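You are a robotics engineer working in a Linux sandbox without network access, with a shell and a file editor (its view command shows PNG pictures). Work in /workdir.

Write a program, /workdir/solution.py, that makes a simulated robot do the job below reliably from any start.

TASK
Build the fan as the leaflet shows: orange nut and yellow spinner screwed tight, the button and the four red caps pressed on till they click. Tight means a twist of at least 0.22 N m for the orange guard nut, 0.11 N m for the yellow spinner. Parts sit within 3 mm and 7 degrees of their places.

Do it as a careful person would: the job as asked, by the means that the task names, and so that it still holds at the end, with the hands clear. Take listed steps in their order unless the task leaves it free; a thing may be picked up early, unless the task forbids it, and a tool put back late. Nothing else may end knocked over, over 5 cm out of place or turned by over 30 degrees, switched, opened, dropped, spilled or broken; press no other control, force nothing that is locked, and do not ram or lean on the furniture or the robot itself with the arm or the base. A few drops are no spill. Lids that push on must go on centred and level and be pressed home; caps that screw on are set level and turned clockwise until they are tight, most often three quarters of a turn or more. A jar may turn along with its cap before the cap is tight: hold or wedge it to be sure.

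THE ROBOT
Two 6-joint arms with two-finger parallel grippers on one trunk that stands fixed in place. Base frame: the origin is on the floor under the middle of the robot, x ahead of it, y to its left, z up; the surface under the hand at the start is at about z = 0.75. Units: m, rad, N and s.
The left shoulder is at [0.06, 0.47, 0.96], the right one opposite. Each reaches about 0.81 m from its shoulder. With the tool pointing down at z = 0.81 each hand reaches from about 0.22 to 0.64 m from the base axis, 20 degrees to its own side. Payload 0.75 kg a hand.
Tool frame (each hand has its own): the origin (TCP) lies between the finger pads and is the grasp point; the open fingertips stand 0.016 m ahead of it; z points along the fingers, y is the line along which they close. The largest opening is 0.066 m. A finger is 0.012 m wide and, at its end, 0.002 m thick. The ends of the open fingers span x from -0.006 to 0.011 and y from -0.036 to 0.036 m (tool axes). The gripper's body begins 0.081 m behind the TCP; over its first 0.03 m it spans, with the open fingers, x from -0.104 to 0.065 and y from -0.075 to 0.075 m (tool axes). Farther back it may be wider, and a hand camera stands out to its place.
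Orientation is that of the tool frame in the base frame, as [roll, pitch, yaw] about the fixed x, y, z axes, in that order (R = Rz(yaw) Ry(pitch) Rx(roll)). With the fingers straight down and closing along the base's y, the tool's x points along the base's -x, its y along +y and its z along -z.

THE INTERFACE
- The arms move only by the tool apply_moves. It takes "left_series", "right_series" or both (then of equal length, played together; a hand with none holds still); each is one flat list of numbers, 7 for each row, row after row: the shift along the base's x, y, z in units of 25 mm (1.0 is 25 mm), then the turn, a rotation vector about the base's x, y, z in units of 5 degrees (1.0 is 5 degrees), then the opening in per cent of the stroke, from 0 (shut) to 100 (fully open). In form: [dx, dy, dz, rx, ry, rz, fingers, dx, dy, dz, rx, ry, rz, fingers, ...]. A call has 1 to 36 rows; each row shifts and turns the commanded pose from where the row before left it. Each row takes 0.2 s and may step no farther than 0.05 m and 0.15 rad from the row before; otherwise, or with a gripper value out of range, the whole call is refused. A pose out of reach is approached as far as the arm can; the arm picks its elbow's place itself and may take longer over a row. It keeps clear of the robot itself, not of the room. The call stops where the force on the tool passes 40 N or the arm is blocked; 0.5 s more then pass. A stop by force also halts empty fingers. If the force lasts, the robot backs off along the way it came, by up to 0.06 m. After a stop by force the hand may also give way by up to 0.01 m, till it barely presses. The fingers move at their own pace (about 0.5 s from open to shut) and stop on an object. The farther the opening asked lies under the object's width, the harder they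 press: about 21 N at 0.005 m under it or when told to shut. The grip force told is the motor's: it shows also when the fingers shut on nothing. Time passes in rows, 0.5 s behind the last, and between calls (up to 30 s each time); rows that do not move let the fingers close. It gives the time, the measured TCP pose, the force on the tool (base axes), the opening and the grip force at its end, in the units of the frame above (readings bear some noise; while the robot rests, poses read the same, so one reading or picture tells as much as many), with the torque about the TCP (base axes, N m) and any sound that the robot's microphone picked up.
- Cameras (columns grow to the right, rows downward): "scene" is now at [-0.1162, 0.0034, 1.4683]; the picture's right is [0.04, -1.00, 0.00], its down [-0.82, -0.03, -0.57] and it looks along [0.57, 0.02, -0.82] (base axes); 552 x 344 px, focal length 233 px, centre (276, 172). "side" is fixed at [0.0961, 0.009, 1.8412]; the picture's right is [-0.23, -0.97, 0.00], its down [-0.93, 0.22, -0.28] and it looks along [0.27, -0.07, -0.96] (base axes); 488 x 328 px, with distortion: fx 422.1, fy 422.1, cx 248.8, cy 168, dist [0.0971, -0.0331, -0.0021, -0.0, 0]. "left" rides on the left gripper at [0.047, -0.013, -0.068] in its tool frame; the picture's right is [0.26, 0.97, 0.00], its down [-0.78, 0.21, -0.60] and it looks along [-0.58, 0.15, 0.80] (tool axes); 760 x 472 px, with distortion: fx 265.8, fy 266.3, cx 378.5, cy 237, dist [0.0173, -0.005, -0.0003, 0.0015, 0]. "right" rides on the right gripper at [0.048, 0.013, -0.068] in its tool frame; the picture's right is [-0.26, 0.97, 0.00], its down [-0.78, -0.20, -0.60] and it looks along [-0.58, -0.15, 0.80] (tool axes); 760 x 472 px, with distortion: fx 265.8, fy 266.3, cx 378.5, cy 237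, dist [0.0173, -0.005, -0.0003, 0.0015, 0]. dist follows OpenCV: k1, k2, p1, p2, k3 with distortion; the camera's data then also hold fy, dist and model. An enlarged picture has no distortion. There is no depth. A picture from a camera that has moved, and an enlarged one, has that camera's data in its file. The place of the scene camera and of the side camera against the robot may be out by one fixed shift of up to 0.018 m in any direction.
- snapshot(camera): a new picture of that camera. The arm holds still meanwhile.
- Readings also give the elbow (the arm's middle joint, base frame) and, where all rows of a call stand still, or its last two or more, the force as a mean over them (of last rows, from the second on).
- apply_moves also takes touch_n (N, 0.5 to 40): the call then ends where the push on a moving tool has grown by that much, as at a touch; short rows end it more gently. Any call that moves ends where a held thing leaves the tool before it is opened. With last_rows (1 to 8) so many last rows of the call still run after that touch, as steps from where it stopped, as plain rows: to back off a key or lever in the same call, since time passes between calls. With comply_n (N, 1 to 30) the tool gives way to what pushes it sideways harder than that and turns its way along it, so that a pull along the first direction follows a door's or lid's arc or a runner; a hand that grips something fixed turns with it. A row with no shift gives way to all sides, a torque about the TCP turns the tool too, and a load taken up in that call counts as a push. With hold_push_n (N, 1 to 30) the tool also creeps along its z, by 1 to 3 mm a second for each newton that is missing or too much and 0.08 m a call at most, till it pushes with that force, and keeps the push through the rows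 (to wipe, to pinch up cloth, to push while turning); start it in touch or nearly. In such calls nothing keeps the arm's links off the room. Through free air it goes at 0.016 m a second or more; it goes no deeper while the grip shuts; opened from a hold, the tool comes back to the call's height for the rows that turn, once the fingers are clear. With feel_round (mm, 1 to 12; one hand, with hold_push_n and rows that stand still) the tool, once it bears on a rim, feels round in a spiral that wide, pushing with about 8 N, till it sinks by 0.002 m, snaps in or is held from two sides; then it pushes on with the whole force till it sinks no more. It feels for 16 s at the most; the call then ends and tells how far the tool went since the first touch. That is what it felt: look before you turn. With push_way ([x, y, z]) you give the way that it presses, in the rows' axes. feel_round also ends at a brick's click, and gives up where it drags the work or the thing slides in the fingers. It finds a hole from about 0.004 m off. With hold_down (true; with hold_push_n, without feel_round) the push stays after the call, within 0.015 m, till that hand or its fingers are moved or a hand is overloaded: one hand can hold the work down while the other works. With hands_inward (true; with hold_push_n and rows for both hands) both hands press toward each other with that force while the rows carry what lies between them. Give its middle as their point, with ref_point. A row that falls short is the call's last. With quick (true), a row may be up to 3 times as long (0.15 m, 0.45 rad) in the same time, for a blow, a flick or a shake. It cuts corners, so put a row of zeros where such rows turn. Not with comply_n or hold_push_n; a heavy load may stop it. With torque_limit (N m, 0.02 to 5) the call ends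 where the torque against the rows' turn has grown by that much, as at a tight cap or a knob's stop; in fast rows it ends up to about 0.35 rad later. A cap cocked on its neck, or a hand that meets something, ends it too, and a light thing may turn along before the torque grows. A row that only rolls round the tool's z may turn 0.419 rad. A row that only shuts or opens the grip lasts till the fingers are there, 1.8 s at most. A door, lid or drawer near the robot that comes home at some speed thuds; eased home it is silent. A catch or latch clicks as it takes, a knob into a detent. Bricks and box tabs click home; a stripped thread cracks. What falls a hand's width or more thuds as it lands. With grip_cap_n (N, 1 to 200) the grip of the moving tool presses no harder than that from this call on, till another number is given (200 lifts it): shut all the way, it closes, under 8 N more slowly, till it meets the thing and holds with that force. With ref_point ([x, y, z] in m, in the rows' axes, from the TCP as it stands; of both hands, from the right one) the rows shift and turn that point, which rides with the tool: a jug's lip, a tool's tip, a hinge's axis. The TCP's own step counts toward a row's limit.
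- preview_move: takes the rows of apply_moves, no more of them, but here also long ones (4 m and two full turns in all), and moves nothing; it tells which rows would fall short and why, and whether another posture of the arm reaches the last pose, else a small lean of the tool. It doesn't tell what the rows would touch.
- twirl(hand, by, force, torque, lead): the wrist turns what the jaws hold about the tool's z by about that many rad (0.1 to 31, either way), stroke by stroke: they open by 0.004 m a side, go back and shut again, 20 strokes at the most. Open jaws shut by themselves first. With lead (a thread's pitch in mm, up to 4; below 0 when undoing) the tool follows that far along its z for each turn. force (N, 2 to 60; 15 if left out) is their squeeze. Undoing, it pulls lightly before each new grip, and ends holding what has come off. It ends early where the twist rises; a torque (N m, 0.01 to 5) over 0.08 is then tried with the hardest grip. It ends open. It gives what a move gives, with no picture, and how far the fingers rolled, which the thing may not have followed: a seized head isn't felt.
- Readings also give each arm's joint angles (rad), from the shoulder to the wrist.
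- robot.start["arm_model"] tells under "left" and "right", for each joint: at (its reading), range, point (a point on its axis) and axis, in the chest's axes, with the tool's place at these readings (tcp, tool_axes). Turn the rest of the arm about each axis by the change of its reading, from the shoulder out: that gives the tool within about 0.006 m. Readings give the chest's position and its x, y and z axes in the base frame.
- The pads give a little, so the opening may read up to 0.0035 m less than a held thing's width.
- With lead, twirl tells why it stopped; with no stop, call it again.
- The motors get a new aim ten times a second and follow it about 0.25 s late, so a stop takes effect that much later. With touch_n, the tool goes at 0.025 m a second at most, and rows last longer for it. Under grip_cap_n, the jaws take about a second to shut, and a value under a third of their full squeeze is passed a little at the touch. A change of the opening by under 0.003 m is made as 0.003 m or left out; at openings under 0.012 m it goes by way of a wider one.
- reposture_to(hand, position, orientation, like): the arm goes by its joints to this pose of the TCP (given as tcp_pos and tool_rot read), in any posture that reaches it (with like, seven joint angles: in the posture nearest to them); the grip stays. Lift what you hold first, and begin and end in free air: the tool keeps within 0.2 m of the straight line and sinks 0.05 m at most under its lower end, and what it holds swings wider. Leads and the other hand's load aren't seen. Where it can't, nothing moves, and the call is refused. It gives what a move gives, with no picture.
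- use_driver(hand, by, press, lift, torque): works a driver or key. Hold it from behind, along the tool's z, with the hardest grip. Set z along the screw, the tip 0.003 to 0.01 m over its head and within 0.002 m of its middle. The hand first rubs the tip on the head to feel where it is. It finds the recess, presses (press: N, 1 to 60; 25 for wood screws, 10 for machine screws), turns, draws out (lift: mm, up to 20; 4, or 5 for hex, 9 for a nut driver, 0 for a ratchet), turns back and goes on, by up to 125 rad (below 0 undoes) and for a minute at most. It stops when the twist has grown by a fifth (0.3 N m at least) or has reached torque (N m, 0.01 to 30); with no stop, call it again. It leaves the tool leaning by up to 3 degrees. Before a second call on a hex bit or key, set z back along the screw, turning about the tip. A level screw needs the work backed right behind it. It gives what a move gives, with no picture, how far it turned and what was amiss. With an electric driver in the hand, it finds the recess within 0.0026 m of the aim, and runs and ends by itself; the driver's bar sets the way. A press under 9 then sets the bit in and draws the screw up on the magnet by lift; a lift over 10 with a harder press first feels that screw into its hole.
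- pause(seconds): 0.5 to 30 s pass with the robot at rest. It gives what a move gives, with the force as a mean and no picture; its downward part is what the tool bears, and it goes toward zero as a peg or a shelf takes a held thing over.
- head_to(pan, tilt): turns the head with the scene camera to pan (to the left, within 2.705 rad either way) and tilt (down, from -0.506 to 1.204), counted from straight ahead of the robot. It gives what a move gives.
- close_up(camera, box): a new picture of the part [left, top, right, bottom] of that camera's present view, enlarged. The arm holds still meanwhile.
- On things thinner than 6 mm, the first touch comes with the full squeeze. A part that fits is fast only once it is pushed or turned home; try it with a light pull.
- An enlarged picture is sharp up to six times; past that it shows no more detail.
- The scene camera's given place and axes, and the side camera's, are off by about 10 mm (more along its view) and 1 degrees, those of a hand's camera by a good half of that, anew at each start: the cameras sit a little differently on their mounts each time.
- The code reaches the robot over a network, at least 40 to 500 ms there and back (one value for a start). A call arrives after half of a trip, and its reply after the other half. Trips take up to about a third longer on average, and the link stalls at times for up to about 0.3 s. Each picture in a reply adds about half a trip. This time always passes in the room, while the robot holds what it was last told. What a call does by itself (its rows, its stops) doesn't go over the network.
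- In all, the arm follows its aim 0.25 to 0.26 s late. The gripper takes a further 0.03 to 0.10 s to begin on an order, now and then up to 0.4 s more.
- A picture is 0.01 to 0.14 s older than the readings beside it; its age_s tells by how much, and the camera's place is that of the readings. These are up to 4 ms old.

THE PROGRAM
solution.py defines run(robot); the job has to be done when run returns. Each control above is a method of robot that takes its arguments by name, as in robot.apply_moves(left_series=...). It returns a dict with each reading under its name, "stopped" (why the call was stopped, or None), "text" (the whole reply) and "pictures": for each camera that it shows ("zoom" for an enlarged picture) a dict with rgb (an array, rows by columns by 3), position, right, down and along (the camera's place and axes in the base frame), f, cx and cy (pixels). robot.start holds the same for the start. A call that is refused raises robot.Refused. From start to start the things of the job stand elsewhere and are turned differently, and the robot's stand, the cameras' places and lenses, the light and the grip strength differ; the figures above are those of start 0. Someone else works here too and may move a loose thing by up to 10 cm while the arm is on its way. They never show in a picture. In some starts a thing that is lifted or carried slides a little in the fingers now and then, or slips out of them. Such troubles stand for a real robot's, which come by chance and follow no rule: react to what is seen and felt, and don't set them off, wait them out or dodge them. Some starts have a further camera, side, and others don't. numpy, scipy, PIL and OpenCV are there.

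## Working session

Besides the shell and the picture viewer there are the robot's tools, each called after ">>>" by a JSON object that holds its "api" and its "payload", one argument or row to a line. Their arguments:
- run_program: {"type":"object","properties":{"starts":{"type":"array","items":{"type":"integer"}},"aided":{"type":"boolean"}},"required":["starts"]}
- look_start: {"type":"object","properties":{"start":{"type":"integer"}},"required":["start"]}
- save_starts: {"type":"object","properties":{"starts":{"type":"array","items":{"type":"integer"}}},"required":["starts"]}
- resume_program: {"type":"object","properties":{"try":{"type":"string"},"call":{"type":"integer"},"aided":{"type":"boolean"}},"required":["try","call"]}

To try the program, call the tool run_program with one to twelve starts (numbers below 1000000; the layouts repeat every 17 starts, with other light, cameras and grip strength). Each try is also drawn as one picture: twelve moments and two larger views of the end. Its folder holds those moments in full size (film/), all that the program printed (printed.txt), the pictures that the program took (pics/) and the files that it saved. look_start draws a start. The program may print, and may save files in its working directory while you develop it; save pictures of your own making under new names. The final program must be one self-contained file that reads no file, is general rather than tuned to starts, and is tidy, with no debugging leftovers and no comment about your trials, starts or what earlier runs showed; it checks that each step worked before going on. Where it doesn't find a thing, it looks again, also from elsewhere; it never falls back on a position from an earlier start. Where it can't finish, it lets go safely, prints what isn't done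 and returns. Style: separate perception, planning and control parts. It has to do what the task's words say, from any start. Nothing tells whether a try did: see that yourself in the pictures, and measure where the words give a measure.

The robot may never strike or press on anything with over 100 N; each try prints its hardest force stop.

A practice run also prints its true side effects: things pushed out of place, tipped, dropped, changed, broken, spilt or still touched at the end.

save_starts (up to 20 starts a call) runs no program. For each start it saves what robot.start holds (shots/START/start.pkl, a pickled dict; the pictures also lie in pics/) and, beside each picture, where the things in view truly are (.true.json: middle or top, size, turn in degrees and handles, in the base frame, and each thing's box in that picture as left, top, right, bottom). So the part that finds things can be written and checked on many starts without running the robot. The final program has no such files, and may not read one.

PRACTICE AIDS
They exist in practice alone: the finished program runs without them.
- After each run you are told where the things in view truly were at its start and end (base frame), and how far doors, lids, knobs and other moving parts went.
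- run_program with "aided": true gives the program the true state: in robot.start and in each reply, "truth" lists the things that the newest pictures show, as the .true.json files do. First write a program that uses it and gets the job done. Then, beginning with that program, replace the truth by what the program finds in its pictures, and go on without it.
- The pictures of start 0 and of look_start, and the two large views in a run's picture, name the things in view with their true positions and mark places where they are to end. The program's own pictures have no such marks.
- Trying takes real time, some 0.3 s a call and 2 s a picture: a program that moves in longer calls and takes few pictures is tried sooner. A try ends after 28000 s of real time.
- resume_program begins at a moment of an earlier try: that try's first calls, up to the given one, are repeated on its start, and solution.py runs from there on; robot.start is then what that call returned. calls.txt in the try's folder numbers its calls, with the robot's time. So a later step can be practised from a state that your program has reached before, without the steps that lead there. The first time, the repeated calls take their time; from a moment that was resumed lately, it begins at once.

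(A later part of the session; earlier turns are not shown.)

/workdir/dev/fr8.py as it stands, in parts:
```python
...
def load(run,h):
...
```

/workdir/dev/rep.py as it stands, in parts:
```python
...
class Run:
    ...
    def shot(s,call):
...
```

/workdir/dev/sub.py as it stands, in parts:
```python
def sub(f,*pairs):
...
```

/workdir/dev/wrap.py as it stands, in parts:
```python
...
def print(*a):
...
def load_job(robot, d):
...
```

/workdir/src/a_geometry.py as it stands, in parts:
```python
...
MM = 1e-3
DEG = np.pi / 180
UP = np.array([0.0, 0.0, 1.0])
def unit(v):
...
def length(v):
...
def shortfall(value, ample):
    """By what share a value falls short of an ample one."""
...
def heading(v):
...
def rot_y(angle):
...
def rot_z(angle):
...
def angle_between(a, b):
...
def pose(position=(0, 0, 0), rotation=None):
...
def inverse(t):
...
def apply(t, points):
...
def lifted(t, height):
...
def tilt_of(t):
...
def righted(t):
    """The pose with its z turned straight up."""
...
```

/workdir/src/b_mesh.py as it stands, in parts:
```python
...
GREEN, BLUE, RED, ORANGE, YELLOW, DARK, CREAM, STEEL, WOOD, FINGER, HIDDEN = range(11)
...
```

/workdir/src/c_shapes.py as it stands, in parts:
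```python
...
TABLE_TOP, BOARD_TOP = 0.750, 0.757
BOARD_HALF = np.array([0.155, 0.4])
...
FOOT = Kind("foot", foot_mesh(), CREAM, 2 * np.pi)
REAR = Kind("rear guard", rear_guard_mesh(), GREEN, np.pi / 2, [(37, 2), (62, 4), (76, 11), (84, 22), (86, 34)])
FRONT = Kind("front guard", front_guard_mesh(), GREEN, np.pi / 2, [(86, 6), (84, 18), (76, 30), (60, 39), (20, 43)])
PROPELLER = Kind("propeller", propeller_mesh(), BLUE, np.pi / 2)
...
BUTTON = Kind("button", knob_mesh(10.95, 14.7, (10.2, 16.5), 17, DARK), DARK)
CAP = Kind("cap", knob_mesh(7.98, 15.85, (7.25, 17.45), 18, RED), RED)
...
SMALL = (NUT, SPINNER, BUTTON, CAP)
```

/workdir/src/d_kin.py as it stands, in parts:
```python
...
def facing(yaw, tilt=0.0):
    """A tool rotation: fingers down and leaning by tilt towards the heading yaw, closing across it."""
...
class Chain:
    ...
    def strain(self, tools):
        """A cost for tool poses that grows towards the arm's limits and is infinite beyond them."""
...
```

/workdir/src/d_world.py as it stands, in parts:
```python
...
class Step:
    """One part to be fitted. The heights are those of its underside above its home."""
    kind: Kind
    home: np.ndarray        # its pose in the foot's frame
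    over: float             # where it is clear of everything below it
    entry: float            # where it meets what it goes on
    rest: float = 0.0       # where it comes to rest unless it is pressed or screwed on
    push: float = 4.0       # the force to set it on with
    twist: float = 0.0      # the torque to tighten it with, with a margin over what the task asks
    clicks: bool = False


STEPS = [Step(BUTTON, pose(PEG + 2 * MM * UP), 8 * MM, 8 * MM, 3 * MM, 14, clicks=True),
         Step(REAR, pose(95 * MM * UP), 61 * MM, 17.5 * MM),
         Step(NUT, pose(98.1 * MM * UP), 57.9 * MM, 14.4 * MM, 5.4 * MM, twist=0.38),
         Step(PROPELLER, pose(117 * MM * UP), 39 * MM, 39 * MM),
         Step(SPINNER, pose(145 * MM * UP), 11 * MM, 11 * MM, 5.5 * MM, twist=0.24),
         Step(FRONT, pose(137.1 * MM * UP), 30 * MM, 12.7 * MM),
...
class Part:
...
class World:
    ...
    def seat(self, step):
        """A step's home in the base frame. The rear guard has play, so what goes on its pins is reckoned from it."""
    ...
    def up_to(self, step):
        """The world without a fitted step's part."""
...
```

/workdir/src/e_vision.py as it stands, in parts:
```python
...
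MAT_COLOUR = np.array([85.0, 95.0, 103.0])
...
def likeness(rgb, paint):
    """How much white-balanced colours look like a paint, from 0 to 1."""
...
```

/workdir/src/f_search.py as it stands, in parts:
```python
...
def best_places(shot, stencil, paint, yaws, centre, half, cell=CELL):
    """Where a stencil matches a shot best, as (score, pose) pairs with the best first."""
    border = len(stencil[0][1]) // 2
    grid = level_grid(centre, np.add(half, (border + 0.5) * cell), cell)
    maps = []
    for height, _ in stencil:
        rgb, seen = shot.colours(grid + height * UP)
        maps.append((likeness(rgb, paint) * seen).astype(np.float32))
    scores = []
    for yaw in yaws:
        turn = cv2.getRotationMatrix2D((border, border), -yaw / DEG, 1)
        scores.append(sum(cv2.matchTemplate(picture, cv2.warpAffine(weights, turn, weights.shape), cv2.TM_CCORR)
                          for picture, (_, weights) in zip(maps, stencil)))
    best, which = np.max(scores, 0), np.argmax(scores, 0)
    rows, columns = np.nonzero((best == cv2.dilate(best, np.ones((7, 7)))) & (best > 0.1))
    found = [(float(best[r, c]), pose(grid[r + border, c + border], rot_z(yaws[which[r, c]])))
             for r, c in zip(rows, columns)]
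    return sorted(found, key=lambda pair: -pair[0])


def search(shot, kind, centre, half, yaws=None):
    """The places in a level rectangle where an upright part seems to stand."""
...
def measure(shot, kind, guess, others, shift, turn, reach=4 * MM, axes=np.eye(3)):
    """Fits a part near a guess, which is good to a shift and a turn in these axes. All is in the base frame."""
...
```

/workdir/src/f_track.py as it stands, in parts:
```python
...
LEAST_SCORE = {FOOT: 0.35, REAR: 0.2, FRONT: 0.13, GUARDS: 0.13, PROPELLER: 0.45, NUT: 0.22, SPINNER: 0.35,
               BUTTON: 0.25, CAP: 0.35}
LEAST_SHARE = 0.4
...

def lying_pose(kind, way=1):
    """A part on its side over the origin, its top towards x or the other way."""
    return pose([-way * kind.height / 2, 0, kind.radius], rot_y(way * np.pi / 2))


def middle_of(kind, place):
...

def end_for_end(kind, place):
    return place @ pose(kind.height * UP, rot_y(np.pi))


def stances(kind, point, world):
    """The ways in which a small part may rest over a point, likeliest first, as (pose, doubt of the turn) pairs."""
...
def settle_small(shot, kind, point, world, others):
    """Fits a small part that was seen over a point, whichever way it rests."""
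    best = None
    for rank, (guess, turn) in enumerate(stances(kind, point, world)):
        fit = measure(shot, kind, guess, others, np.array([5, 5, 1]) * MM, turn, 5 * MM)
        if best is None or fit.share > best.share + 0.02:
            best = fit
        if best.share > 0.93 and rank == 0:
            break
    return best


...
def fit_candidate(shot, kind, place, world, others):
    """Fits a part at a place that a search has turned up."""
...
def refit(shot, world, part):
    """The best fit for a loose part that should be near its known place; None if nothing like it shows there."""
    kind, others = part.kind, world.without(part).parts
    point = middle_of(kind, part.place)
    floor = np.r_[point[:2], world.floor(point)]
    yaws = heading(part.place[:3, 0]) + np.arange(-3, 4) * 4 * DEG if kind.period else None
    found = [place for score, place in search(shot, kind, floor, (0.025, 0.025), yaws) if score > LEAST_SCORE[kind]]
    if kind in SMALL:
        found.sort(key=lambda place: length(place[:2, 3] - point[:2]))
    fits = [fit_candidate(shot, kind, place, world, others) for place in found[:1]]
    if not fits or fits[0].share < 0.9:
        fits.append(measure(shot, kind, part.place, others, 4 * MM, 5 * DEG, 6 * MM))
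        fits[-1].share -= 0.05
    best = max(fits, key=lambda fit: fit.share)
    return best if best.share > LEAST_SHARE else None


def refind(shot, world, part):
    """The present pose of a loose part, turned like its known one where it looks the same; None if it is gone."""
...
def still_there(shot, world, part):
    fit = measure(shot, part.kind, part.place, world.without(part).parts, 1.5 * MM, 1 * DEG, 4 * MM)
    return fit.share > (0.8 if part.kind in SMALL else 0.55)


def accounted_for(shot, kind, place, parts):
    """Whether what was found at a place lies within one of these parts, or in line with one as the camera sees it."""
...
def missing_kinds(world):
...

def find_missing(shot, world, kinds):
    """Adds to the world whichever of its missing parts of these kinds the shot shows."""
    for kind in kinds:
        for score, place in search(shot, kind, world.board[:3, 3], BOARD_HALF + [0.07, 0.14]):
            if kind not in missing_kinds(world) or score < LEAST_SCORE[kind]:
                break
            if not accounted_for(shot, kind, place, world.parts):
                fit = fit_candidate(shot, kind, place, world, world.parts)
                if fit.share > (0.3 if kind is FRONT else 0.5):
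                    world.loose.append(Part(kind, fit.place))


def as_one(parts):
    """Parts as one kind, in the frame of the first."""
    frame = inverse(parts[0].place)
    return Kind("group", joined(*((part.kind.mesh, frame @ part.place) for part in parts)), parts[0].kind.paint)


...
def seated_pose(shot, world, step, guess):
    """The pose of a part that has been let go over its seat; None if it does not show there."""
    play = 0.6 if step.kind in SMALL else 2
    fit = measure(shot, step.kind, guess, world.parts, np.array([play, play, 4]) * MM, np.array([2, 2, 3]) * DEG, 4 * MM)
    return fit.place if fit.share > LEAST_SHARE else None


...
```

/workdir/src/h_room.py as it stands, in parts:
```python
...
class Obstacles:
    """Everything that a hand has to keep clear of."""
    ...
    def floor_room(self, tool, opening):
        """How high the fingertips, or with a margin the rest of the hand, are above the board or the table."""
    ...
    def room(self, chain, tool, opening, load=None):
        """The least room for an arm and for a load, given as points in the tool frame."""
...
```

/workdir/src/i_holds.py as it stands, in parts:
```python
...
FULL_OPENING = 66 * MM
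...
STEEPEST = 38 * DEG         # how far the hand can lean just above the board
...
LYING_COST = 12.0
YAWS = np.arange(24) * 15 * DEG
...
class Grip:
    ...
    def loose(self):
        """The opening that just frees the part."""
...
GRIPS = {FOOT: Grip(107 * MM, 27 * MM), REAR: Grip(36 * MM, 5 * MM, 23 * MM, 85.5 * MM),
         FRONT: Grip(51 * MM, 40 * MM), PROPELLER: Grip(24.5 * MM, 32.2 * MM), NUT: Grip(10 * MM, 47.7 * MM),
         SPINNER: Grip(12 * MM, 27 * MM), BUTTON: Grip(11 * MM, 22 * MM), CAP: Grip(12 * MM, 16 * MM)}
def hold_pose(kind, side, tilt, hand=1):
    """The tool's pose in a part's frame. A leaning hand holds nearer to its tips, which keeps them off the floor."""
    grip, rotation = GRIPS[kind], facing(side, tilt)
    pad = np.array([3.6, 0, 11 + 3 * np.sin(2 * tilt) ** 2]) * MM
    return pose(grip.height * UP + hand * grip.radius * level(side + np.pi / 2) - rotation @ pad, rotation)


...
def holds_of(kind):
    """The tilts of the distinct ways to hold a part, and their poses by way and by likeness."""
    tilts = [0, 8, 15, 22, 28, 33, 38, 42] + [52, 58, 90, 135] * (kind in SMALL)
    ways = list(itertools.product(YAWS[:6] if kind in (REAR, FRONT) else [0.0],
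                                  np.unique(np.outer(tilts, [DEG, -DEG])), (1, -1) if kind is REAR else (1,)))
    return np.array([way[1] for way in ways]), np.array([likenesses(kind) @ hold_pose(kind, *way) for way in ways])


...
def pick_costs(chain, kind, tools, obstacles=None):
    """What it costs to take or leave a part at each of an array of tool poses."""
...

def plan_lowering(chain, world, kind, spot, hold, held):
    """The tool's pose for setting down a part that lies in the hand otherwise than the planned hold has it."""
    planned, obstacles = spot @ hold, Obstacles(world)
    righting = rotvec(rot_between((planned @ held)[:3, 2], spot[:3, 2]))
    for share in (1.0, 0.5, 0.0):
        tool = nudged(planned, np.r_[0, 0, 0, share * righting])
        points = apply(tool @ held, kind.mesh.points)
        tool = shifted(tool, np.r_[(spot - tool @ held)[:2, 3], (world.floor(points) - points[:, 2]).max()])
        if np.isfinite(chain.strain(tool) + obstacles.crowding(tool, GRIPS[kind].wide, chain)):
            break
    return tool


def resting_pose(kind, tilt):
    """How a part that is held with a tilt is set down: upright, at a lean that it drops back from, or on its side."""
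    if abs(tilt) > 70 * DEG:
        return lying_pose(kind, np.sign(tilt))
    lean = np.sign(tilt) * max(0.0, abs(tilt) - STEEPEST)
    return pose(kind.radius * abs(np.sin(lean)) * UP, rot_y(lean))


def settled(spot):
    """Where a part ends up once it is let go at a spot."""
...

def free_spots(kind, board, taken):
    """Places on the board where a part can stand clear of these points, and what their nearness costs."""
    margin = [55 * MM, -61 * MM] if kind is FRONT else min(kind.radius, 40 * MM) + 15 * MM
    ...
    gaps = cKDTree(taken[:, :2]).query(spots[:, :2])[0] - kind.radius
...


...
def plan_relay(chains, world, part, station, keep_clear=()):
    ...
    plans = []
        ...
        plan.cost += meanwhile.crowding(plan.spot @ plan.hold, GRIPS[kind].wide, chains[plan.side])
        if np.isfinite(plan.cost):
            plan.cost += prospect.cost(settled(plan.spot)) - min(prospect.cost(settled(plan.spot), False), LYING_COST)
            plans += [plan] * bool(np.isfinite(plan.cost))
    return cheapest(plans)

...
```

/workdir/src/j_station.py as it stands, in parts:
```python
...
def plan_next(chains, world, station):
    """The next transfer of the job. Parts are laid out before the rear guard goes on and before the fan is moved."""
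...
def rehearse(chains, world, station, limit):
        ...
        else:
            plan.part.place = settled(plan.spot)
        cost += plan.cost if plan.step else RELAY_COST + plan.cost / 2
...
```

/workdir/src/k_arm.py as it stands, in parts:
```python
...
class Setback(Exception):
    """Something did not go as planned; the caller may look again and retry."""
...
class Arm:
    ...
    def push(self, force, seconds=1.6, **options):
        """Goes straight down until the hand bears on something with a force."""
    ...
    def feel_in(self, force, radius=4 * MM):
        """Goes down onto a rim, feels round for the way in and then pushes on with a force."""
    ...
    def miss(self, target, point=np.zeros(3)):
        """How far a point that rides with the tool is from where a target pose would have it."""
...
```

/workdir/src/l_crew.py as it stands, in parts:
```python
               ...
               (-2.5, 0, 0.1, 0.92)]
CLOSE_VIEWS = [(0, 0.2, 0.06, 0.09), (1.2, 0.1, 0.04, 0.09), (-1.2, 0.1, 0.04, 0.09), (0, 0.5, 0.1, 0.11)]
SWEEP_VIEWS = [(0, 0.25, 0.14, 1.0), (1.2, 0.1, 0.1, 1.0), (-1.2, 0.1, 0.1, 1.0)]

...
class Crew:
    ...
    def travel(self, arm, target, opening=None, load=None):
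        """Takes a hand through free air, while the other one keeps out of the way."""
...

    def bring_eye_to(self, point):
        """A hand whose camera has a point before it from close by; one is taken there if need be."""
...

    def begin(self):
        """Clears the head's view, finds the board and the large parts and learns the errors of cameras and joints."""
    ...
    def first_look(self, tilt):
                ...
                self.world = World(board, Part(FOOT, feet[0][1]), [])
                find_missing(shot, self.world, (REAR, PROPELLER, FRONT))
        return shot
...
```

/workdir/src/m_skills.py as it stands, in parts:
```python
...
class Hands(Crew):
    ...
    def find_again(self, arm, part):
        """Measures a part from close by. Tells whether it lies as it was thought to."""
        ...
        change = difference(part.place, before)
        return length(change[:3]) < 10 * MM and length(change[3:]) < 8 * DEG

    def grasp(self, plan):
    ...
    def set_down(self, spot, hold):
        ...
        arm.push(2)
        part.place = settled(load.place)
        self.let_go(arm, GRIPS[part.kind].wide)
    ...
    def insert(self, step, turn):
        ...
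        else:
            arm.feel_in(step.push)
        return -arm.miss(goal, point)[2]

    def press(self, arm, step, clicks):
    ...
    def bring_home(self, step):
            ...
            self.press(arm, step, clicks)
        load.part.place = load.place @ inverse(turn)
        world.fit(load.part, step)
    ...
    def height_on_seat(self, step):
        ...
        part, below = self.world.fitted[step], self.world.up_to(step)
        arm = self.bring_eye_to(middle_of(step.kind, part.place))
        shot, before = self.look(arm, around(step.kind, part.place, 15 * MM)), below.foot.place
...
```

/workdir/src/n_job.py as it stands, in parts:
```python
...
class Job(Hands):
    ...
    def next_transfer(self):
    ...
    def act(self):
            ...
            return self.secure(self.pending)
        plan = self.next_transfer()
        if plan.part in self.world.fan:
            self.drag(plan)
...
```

View /workdir/tmp/m.png

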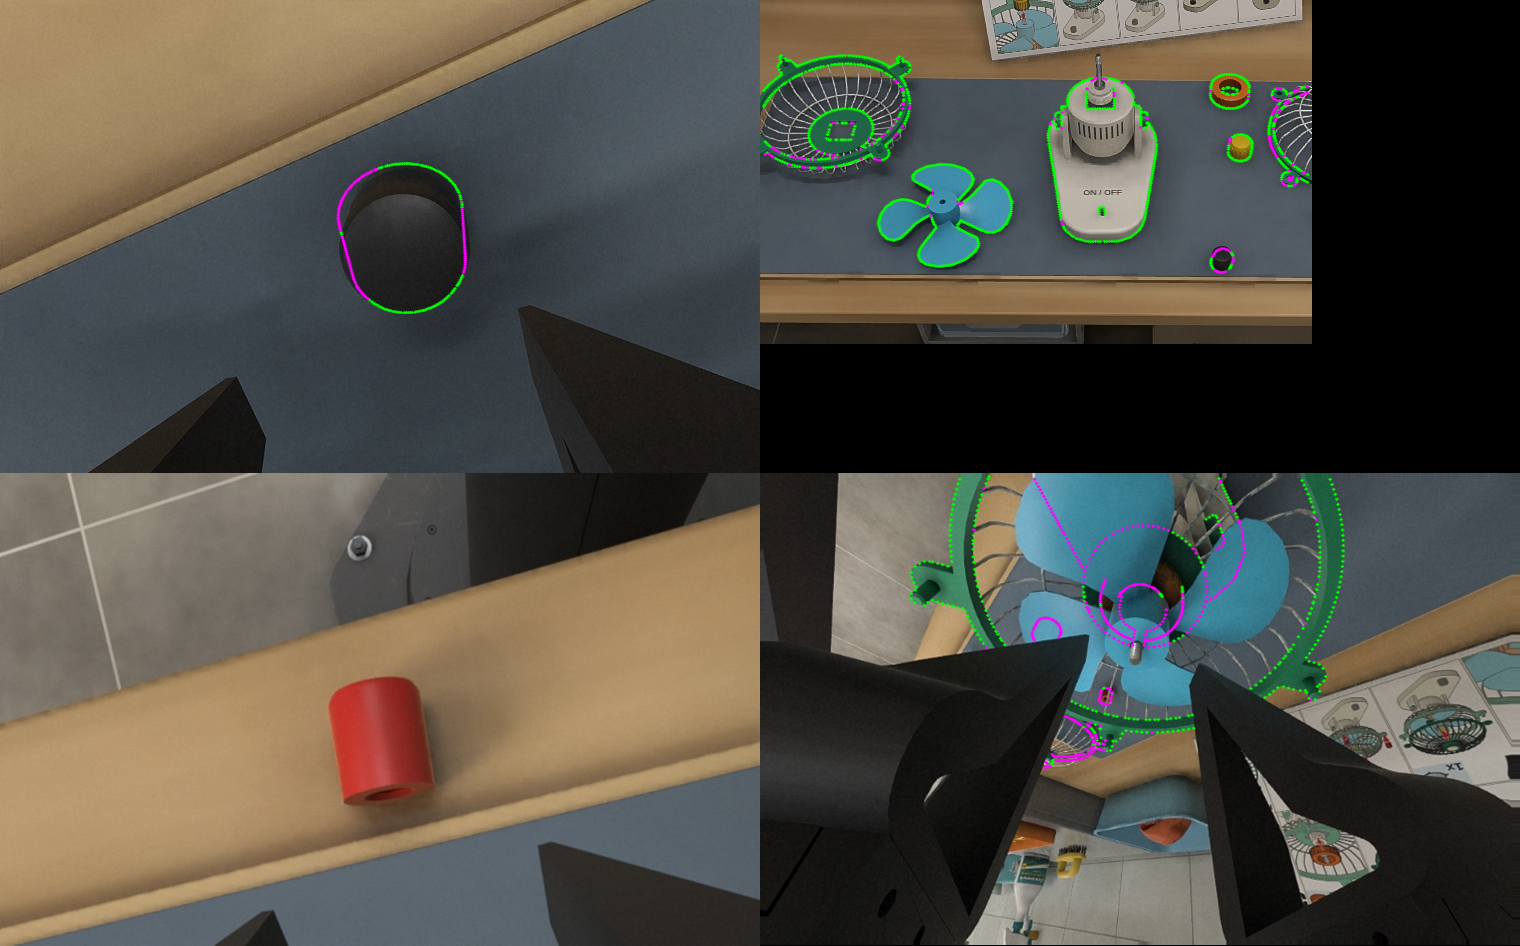

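```bash
cd /workdir && cat dev/sub.py && cat > tmp/e.py <<'E'
exec(open('/workdir/dev/sub.py').read())
sub('f_search',
("""        maps.append((likeness(rgb, paint) * seen).astype(np.float32))""",
"""        if paint == DARK and seen.any():
            rgb *= max(1.0, MAT_COLOUR.max() / (np.median(rgb[seen].max(-1)) + 1))
        maps.append((likeness(rgb, paint) * seen).astype(np.float32))"""))
sub('f_track',
("""        if best is None or fit.share > best.share + 0.02:
            best = fit""",
"""        fit.share -= 0.04 * (tilt_of(guess) > 1)
        if best is None or fit.share > best.share + 0.02:
            best = fit"""),
("""        found.sort(key=lambda place: length(place[:2, 3] - point[:2]))
""","""        found = sorted(found, key=lambda place: length(place[:2, 3] - point[:2])) + [pose(floor)]
"""),
("""    return best if best.share > LEAST_SHARE else None


def refind""","""    return best if best.share > LEAST_SHARE + 0.15 * (kind in SMALL) else None


def refind"""),
("""    return fit.share > (0.8 if part.kind in SMALL else 0.55)
""","""    rests = part.kind in SMALL or abs(fit.place[2, 3] - BOARD_TOP) < 12 * MM
    return rests and fit.share > (0.8 if part.kind in SMALL else 0.45)
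"""),
(("def find_missing","def as_one"),'''def is_other_guard(shot, world, kind, fit):
    """Whether a fit of one guard is rather a view of the other one."""
    other = {REAR: FRONT, FRONT: REAR}.get(kind)
    rival = other and refit(shot, world, Part(other, settled(other, fit.place)))
    return bool(rival) and rival.share > fit.share + 0.05


def find_missing(shot, world, kinds, least=0.5):
    """Adds to the world whichever of its missing parts of these kinds the shot shows."""
    for kind in kinds:
        for score, place in search(shot, kind, world.board[:3, 3], BOARD_HALF + [0.07, 0.14]):
            if kind not in missing_kinds(world) or score < LEAST_SCORE[kind]:
                break
            if not accounted_for(shot, kind, place, world.parts):
                fit = fit_candidate(shot, kind, place, world, world.parts)
                if fit.share > (0.3 if kind is FRONT else least) and not is_other_guard(shot, world, kind, fit):
                    world.loose.append(Part(kind, fit.place))


'''),
("""def end_for_end""",'''def settled(kind, place):
    """Where a part ends up on the board once it is let go at a pose just over it."""
    if tilt_of(place) < 1:
        return lifted(righted(place), BOARD_TOP - place[2, 3])
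    return pose(np.r_[middle_of(kind, place)[:2], BOARD_TOP], rot_z(heading(place[:3, 2]))) @ lying_pose(kind)


def end_for_end'''),
("""def lying_pose(kind, way=1):
    \"\"\"A part on its side over the origin, its top towards x or the other way.\"\"\"
    return pose([-way * kind.height / 2, 0, kind.radius], rot_y(way * np.pi / 2))""",
"""def lying_pose(kind):
    \"\"\"A part on its side over the origin, its top towards x.\"\"\"
    return pose([-kind.height / 2, 0, kind.radius], rot_y(np.pi / 2))"""),
("""    fit = measure(shot, step.kind, guess, world.parts, np.array([play, play, 4]) * MM, np.array([2, 2, 3]) * DEG, 4 * MM)
    return fit.place if fit.share > LEAST_SHARE else None""",
"""    shift, turn, best = np.array([play, play, 4]) * MM, np.array([2, 2, 3]) * DEG, None
    for yaw in np.arange(0, 90, 6) * DEG if step.kind is PROPELLER else [0.0]:
        fit = measure(shot, step.kind, guess @ pose(rotation=rot_z(yaw)), world.parts, shift, turn, 4 * MM)
        best = fit if best is None or fit.share > best.share else best
        if best.share > 0.8:
            break
    return best.place if best.share > LEAST_SHARE else None"""))
sub('d_world',("""    kind: Kind
    place: np.ndarray

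""","""    kind: Kind
    place: np.ndarray
    inspected: bool = False     # whether a hand's camera has seen how it rests

"""))
sub('i_holds',("[52, 58, 90, 135]","[52, 58, 90, 142, 148]"),
(("def resting_pose","def free_spots"),'''def resting_pose(kind, tilt):
    """How a part that is held with a tilt is set down: upright or on its side, or at a lean that it drops back from."""
    lying = abs(tilt) > 70 * DEG
    rotation = rot_y(np.sign(tilt) * max(lying * np.pi / 2, abs(tilt) - STEEPEST))
    middle, lowest = rotation[0, 2] * kind.height / 2, (kind.mesh.points @ rotation[2]).min()
    return pose([-middle * lying, 0, -lowest], rotation)


'''),
("prospect.cost(settled(plan.spot)) - min(prospect.cost(settled(plan.spot), False), LYING_COST)","prospect.cost(rest_place) - min(prospect.cost(rest_place, False), LYING_COST)"),
("""        if np.isfinite(plan.cost):
            plan.cost +=""","""        if np.isfinite(plan.cost):
            rest_place = settled(kind, plan.spot)
            plan.cost +="""),
("def plan_lowering",'''def plan_viewpoint(chains, world, point, axis=None):
    """An arm and a pose from which its camera sees a point from close by, along an axis if one is given."""
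    obstacles, sight = Obstacles(world), unit(np.array([-47.0, 0, 68]))
    rotations = [facing(yaw, tilt * DEG) for yaw in YAWS for tilt in (-15, 0, 15, 30)]
    tools = np.array([pose(point - distance * turn @ sight, turn) for turn in rotations for distance in (0.08, 0.12, 0.16)])
    rays = tools[:, :3, :3] @ sight
    blocked = obstacles.tree.query(point - rays[:, None] * np.linspace(0.04, 0.16, 13)[:, None])[0].min(1) < 10 * MM
    costs = 20 * np.linalg.norm(tools[:, :3, 3] - point, axis=1) + 4 * blocked
    costs += 4 * (1 + rays[:, 2]) if axis is None else 12 * shortfall(np.abs(rays @ axis), 0.65)
    options = [(cost, side, tool) for side, chain in chains.items() for cost, tool in zip(costs + chain.strain(tools), tools)]
    for cost, side, tool in sorted(options, key=lambda option: option[0]):
        if np.isfinite(cost) and obstacles.room(chains[side], tool, FULL_OPENING) > 15 * MM:
            return side, tool
    return None, None


def plan_lowering'''))
sub('j_station',("plan.part.place = settled(plan.spot)","plan.part.place = settled(plan.part.kind, plan.spot)"))
sub('l_crew',("""CLOSE_VIEWS = [(0, 0.2, 0.06, 0.09), (1.2, 0.1, 0.04, 0.09), (-1.2, 0.1, 0.04, 0.09), (0, 0.5, 0.1, 0.11)]
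""",""),
(("    def bring_eye_to","    def begin"),'''    def bring_eye_to(self, point, axis=None):
        """Takes a hand to where its camera has a point before it from close by, and gives that arm."""
        side, tool = plan_viewpoint(self.chains, self.world, point, axis)
        if side is None:
            raise Setback("no hand can be brought to have a close look")
        self.travel(self.arms[side], tool, FULL_OPENING)
        return self.arms[side]

    def eye_on(self, point):
        """An arm whose camera has a point before it from close by; one is taken there if need be."""
        for arm in self.arms.values():
            ahead = apply(inverse(arm.tool @ arm.lens.mount), point)
            if length(ahead) < 0.24 and angle_between(ahead, UP) < 50 * DEG:
                return arm
        return self.bring_eye_to(point)

'''),
("find_missing(shot, self.world, (REAR, PROPELLER, FRONT))","find_missing(shot, self.world, (REAR, PROPELLER, FRONT), 0.3)"))
sub('m_skills',("arm = self.bring_eye_to(middle_of(step.kind, part.place))","arm = self.eye_on(middle_of(step.kind, part.place))"),
("part.place = settled(load.place)","part.place = settled(part.kind, load.place)"),
("""        return length(change[:3]) < 10 * MM and length(change[3:]) < 8 * DEG
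""",'''        unchanged = length(change[:3]) < 10 * MM and length(change[3:]) < 8 * DEG
        part.inspected &= unchanged
        return unchanged

    def inspect(self, part):
        """Looks closely at a small part that does not stand upright, to see how it rests and which end is which."""
        for _ in range(2):
            axis = part.place[:3, 2] if abs(part.place[2, 2]) < 0.5 else None
            if self.find_again(self.bring_eye_to(middle_of(part.kind, part.place), axis), part) or tilt_of(part.place) < 1:
                break
        part.inspected = True
'''),
("""        else:
            arm.feel_in(step.push)
        return""","""        elif step.kind is PROPELLER:
            arm.push(step.push, 3.0)
            if -arm.miss(goal, point)[2] > step.entry / 2:
                arm.feel_in(step.push)
        else:
            arm.feel_in(step.push)
        return"""),
("load.part.place = load.place @ inverse(turn)","load.part.place = load.place if step.kind is PROPELLER else load.place @ inverse(turn)"))
sub('n_job',("""        plan = self.next_transfer()
        if plan.part in""","""        for part in self.world.loose:
            if part.kind in SMALL and tilt_of(part.place) > 6 * DEG and not part.inspected:
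                return self.inspect(part)
        plan = self.next_transfer()
        if plan.part in"""))
E
python tmp/e.py && grep -n "settled(\|lying_pose(" src/*.py | cut -c1-150; cat dev/plan1.py; cat dev/off.py
```

```text
def sub(f,*pairs):
    f='/workdir/'+f; s=open(f).read()
    for a,b in pairs:
        if isinstance(a,tuple):
            i=s.index(a[0]); j=s.index(a[1],i) if a[1] else len(s); s=s[:i]+b+s[j:]
        else:
            assert a in s,(f,a); s=s.replace(a,b)
    open(f,'w').write(s)
exec(open('/workdir/dev/off.py').read())
NAMES={'rear guard':(REAR,0),'front guard':(FRONT,0),'blue propeller':(PROPELLER,0),'black push button':(BUTTON,0),'orange guard nut':(NUT,0),'yellow spinner':(SPINNER,0),'red guard cap':(CAP,0)}
def world_of(k,rng):
    T={}
    for j in (k+34,k+17,k):
        for n,v in truth(j).items():
            if len(v)>=len(T.get(n,[])): T[n]=v
    c,a=shaft(T['fan foot with motor'][0]); b=T['fan parts board'][0]['centre']
    W=World(pose([b[0],b[1],BOARD_TOP]),Part(FOOT,pose([c[0],c[1],BOARD_TOP],rot_z(a))),[])
    for n,(kind,_) in NAMES.items():
        for t in T[n]:
            p=np.array([*t['centre'][:2],0.]); p[2]=W.floor(p); P=pose(p,rot_z((t['yaw'] or 0)*DEG if kind.period else 0))
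            if kind is CAP and t['centre'][2]<.7585: P=pose(p,rot_z(rng.uniform(0,6.3)))@resting_pose(CAP,np.pi/2)
            W.loose.append(Part(kind,P))
    return W
def desc(p,ch):
    T=p.part.place@p.hold
    return '%s:%s t%.0f c%.1f'%(p.part.kind.name[:5],p.side[0],angle_between(p.hold[:3,2],-UP)/DEG*np.sign(-p.hold[2,0]+1e-9),p.cost)+('' if p.spot is None else '->(%.0f,%.0f)%s'%(*(p.spot[:2,3]*1e3),'L' if tilt_of(p.spot)>1 else ''))
def dry(k,seed=0):
    rng=np.random.default_rng(seed+k); W=world_of(k,rng); st=pickle.load(open(f'shots/{k}/start.pkl','rb')); ch={h:Chain(st,h) for h in ('left','right')}; out=[]
    S=plan_station(ch,W); d=difference(S,W.foot.place); out.append('S(%.0f,%.0f d%.0f a%.0f L%.0f R%.0f)'%(*(S[:2,3]*1e3),length(d[:3])*1e3,d[5]/DEG,*[length((S[:3,3]-c.shoulder)[:2])*1e3 for c in ch.values()]))
    for _ in range(25):
        if not W.steps_left: break
        p=plan_next(ch,W,S)
        if not p.part: out.append('FAIL '+W.steps_left[0].kind.name); break
        out.append(desc(p,ch))
        if p.step: p.part.place=W.seat(p.step); W.fit(p.part,p.step)
        elif p.part in W.fan: W.move_fan(p.spot@inverse(p.part.place))
        else: p.part.place=settled(p.spot)
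    return out
if __name__=='__main__':
    for k in map(int,sys.argv[1:]):
        t=time.time(); o=dry(k); print(k,'%.0fs'%(time.time()-t),' '.join(o),flush=True)
import sys,pickle,glob,json,os,time
for f in sorted(glob.glob('/workdir/src/[a-z]_*.py')):
    exec(compile(open(f).read(),f,'exec'))
np.set_printoptions(precision=3,suppress=True,linewidth=200)
def draw(view,items,scale=1):
    im=np.clip(view.rgb,0,255).astype(np.uint8)[:,:,::-1].copy()
    im=cv2.resize(im,None,fx=scale,fy=scale,interpolation=cv2.INTER_CUBIC)
    for px,col in items:
        for p in px:
            if np.abs(p).max()<5000: cv2.circle(im,tuple(np.round(((p+.5)*scale-.5)*16).astype(int).tolist()),14,col,-1,cv2.LINE_AA,4)
    return im
def montage(ims,cols,out='/workdir/tmp/m.png',scale=1):
    ims=[cv2.resize(i,None,fx=scale,fy=scale,interpolation=cv2.INTER_AREA) for i in ims]
    H=max(i.shape[0] for i in ims); W=max(i.shape[1] for i in ims); rows=(len(ims)+cols-1)//cols
    M=np.zeros((rows*H,cols*W,3),np.uint8)
    for k,i in enumerate(ims): M[k//cols*H:k//cols*H+i.shape[0],k%cols*W:k%cols*W+i.shape[1]]=i
    cv2.imwrite(out,M)
def load_views(run,gains):
    st,log=pickle.load(open(run+'/log.pkl','rb')); out=[]; last=st; 
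    for n,k,r in log:
        if n=='snapshot': out.append(dict(cam=k['camera'],read=last,views=[View(r['pictures'][k['camera']],gains[k['camera']])]))
        elif n=='close_up' and out: out[-1]['views'].append(View(r['pictures']['zoom'],gains[k['camera']]))
        else: last=r
    return st,out
def mat_gains(st,B):
    G={}
    for c in ('left','right','scene'):
        v=View(st['pictures'][c]); g=np.mgrid[-.13:.13:30j,-.37:.37:70j].reshape(2,-1).T
        px=v.project(apply(inverse(v.told),np.c_[g+B[:2],np.full(len(g),.757)])); px=px[v.inside(px)]
        col=v.colours(px[None])[0]; col=col[col.mean(1)>55]; G[c]=MAT_COLOUR/np.median(col,0)
    return G

def truth(k):
    T={}
    for f in sorted(glob.glob(f'/workdir/shots/{k}/pics/*.true.json')):
        D={}
        for t in json.load(open(f))['things']: D.setdefault(t['name'],[]).append(t)
        for n in D:
            if len(D[n])>len(T.get(n,[])): T[n]=D[n]
    return T
def shaft(t):
    a=(t['yaw']-90)*DEG; return np.array(t['centre'])-level(a)*0.0293,aTraceback (most recent call last):
  File "/workdir/tmp/e.py", line 2, in <module>
    sub('f_search',
    ~~~^^^^^^^^^^^^
    ("""        maps.append((likeness(rgb, paint) * seen).astype(np.float32))""",
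    ^^^^^^^^^^^^^^^^^^^^^^^^^^^^^^^^^^^^^^^^^^^^^^^^^^^^^^^^^^^^^^^^^^^^^^^^^^^^^
    """        if paint == DARK and seen.any():
    ^^^^^^^^^^^^^^^^^^^^^^^^^^^^^^^^^^^^^^^^^^^
                rgb *= max(1.0, MAT_COLOUR.max() / (np.median(rgb[seen].max(-1)) + 1))
                ^^^^^^^^^^^^^^^^^^^^^^^^^^^^^^^^^^^^^^^^^^^^^^^^^^^^^^^^^^^^^^^^^^^^^^
            maps.append((likeness(rgb, paint) * seen).astype(np.float32))"""))
            ^^^^^^^^^^^^^^^^^^^^^^^^^^^^^^^^^^^^^^^^^^^^^^^^^^^^^^^^^^^^^^^^^^
  File "<string>", line 2, in sub
FileNotFoundError: [Errno 2] No such file or directory: '/workdir/f_search'
```

```bash
cd /workdir && sed -i "s|f='/workdir/'+f; s=open|f='/workdir/'+(f if '.' in f else 'src/'+f+'.py'); s=open|" dev/sub.py && python tmp/e.py && sed -i 's/settled(p.spot)/settled(p.part.kind,p.spot)/' dev/plan1.py && cat > tmp/a.py <<'E'
exec(open('/workdir/dev/rep.py').read())
def sh(k,p): return '%s %s tilt %.0f'%(k.name,p[:3,3]*1e3,tilt_of(p)/DEG)
r=Run('053_start5'); j,s=r.shot(66); b=[p for p in j.world.loose if p.kind is BUTTON][0]
print(search(s,BUTTON,np.r_[b.place[:2,3],BOARD_TOP],(.025,.025))[:1][0][0]); print(sh(BUTTON,refind(s,j.world,b)))
j,s=r.shot(63); W=j.world
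for g,t in list(stances(BUTTON,np.array([.4135,-.090,.757]),W))[:5]:
    f=measure(s,BUTTON,g,W.parts,np.array([5,5,1])*MM,t,5*MM); print(f.share,sh(BUTTON,f.place))
r=Run('053_start2'); d=r.L['shots'][2]; 
j,s=r.shot(63); W=j.world
print([(p.kind.name,still_there(s,W,p)) for p in W.loose]); W.loose=[]; find_missing(s,W,dict.fromkeys(missing_kinds(W)))
for p in W.loose: print(sh(p.kind,p.place))
W.loose=[]; find_missing(s,W,[FRONT]); print([sh(p.kind,p.place) for p in W.loose])
r=Run('053_start0'); j=load_job(Rb,r.L['states'][4]); t=time.time(); p=plan_next(j.chains,j.world,j.station); print(p.part.kind.name,p.cost,sh(CAP,p.spot),time.time()-t)
j=load_job(Rb,r.L['states'][2]); c=[p for p in j.world.loose if tilt_of(p.place)>1][0]
t=time.time(); side,tool=plan_viewpoint(j.chains,j.world,middle_of(CAP,c.place),c.place[:3,2]); print(side,tool,c.place,time.time()-t)
j,s=r.shot(403); st=STEPS[3]; t=time.time(); print(sh(PROPELLER,seated_pose(s,j.world.up_to(st),st,j.world.seat(st))),time.time()-t)
E
python tmp/a.py
```

```text
0.540099024772644
button [414.367 -89.885 758.142] tilt 0
1.0 button [414.778 -90.349 757.073] tilt 0
1.0 button [405.137 -88.89  767.897] tilt 94
1.0 button [405.14  -88.974 767.855] tilt 94
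0.8117647058823529 button [410.156 -97.947 768.064] tilt 96
0.8072289156626506 button [411.077 -97.712 767.971] tilt 84
[('propeller', True), ('front guard', np.False_)]
rear guard [544.343 459.638 756.477] tilt 0
propeller [414.662 314.826 757.005] tilt 0
front guard [ 567.17  -184.15   758.352] tilt 0
nut [549.237 -16.08  757.013] tilt 0
spinner [446.052 -20.026 757.319] tilt 0
cap [362.929  50.268 757.171] tilt 0
cap [ 344.509 -254.146  757.134] tilt 0
cap [ 417.125 -145.403  757.229] tilt 0
cap [ 423.281 -238.768  757.208] tilt 0
button [ 327.973 -125.514  755.406] tilt 44
['front guard [ 567.17  -184.15   758.352] tilt 0']
foot 1.6222993777628556 cap [358.803 -26.784 757.   ] tilt 0 2.656352996826172
right [[ 0.933 -0.259 -0.25   0.338]
 [-0.25  -0.966  0.067 -0.162]
 [-0.259  0.    -0.966  0.81 ]
 [ 0.     0.     0.     1.   ]] [[-0.013 -0.011  1.     0.27 ]
 [ 0.011  1.     0.011 -0.146]
 [-1.     0.011 -0.013  0.758]
 [ 0.     0.     0.     1.   ]] 0.010633230209350586
propeller [364.354 -24.721 872.179] tilt 1 0.38202929496765137
```

```bash
cd /workdir && cat > tmp/a.py <<'E'
exec(open('/workdir/dev/rep.py').read())
r=Run('053_start0'); j=load_job(Rb,r.L['states'][4]); W=j.world; c=[p for p in W.loose if tilt_of(p.place)>1][0]
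tilts,holds=holds_of(CAP); ob=Obstacles(W)
for side,ch in j.chains.items():
    pc=pick_costs(ch,CAP,c.place@holds,ob); print(side,dict(zip((tilts/DEG).round(),pc.min(1).round(1))))
for k in (0,1,-1,-2):
    T=c.place@holds[k,0]; print(tilts[k]/DEG,T[2,2],ob.floor_room(T,GRIPS[CAP].wide)*1e3)
    T=pose([.45,0,BOARD_TOP])@resting_pose(CAP,tilts[k])@holds[k,0]; print('  down',T[2,2],ob.floor_room(T,GRIPS[CAP].wide)*1e3)
E
python tmp/a.py
```

```text
left {np.float64(-148.0): np.float64(inf), np.float64(-142.0): np.float64(inf), np.float64(-90.0): np.float64(inf), np.float64(-58.0): np.float64(inf), np.float64(-52.0): np.float64(inf), np.float64(-42.0): np.float64(inf), np.float64(-38.0): np.float64(inf), np.float64(-33.0): np.float64(inf), np.float64(-28.0): np.float64(inf), np.float64(-22.0): np.float64(inf), np.float64(-15.0): np.float64(inf), np.float64(-8.0): np.float64(inf), np.float64(-0.0): np.float64(inf), np.float64(8.0): np.float64(inf), np.float64(15.0): np.float64(inf), np.float64(22.0): np.float64(inf), np.float64(28.0): np.float64(inf), np.float64(33.0): np.float64(inf), np.float64(38.0): np.float64(inf), np.float64(42.0): np.float64(inf), np.float64(52.0): np.float64(inf), np.float64(58.0): np.float64(inf), np.float64(90.0): np.float64(inf), np.float64(142.0): np.float64(inf), np.float64(148.0): np.float64(inf)}
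right {np.float64(-148.0): np.float64(inf), np.float64(-142.0): np.float64(inf), np.float64(-90.0): np.float64(inf), np.float64(-58.0): np.float64(inf), np.float64(-52.0): np.float64(inf), np.float64(-42.0): np.float64(inf), np.float64(-38.0): np.float64(inf), np.float64(-33.0): np.float64(inf), np.float64(-28.0): np.float64(inf), np.float64(-22.0): np.float64(inf), np.float64(-15.0): np.float64(inf), np.float64(-8.0): np.float64(inf), np.float64(-0.0): np.float64(inf), np.float64(8.0): np.float64(inf), np.float64(15.0): np.float64(inf), np.float64(22.0): np.float64(inf), np.float64(28.0): np.float64(inf), np.float64(33.0): np.float64(inf), np.float64(38.0): np.float64(inf), np.float64(42.0): np.float64(inf), np.float64(52.0): np.float64(inf), np.float64(58.0): np.float64(inf), np.float64(90.0): np.float64(inf), np.float64(142.0): np.float64(inf), np.float64(148.0): np.float64(inf)}
-148.0 -0.8486604861470981 0.03763421652702714
  down -0.7880107536067219 2.721843085609521
-142.0 -0.7887280316083672 0.0019845457475131667
  down -0.7880107536067219 2.8966141160342573
148.0 -0.8473858187252047 -0.3427635066032275
  down -0.7880107536067219 3.152806118337459
142.0 -0.7872471199327972 -0.43759072442739466
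  down -0.7880107536067219 3.3275771487621952
```

```bash
cd /workdir && cat > tmp/e.py <<'E'
exec(open('/workdir/dev/sub.py').read())
sub('i_holds',("""    return pose(grip.height * UP + hand""","""    height = grip.height if abs(tilt) < 2 else kind.height - grip.height
    return pose(height * UP + hand"""))
E
python tmp/e.py; cat > tmp/a.py <<'E'
exec(open('/workdir/dev/rep.py').read())
r=Run('053_start0'); j=load_job(Rb,r.L['states'][4]); W=j.world
for _ in range(4):
    p=plan_next(j.chains,W,j.station); print(p.part.kind.name,p.cost,p.spot[:3,3],tilt_of(p.spot)/DEG)
    if p.part.kind is FOOT: break
    p.part.place=settled(p.part.kind,p.spot)
E
python tmp/a.py; python dev/build.py 'stop=D.setbacks>=3'
```

```text
cap 17.953768328547596 [ 0.463 -0.194  0.77 ] 110.0
cap 7.531609898345789 [ 0.469 -0.2    0.76 ] 20.000000000000004
foot 1.6222993777628556 [ 0.359 -0.027  0.757] 1.0002280529948697e-11
2779 lines
```

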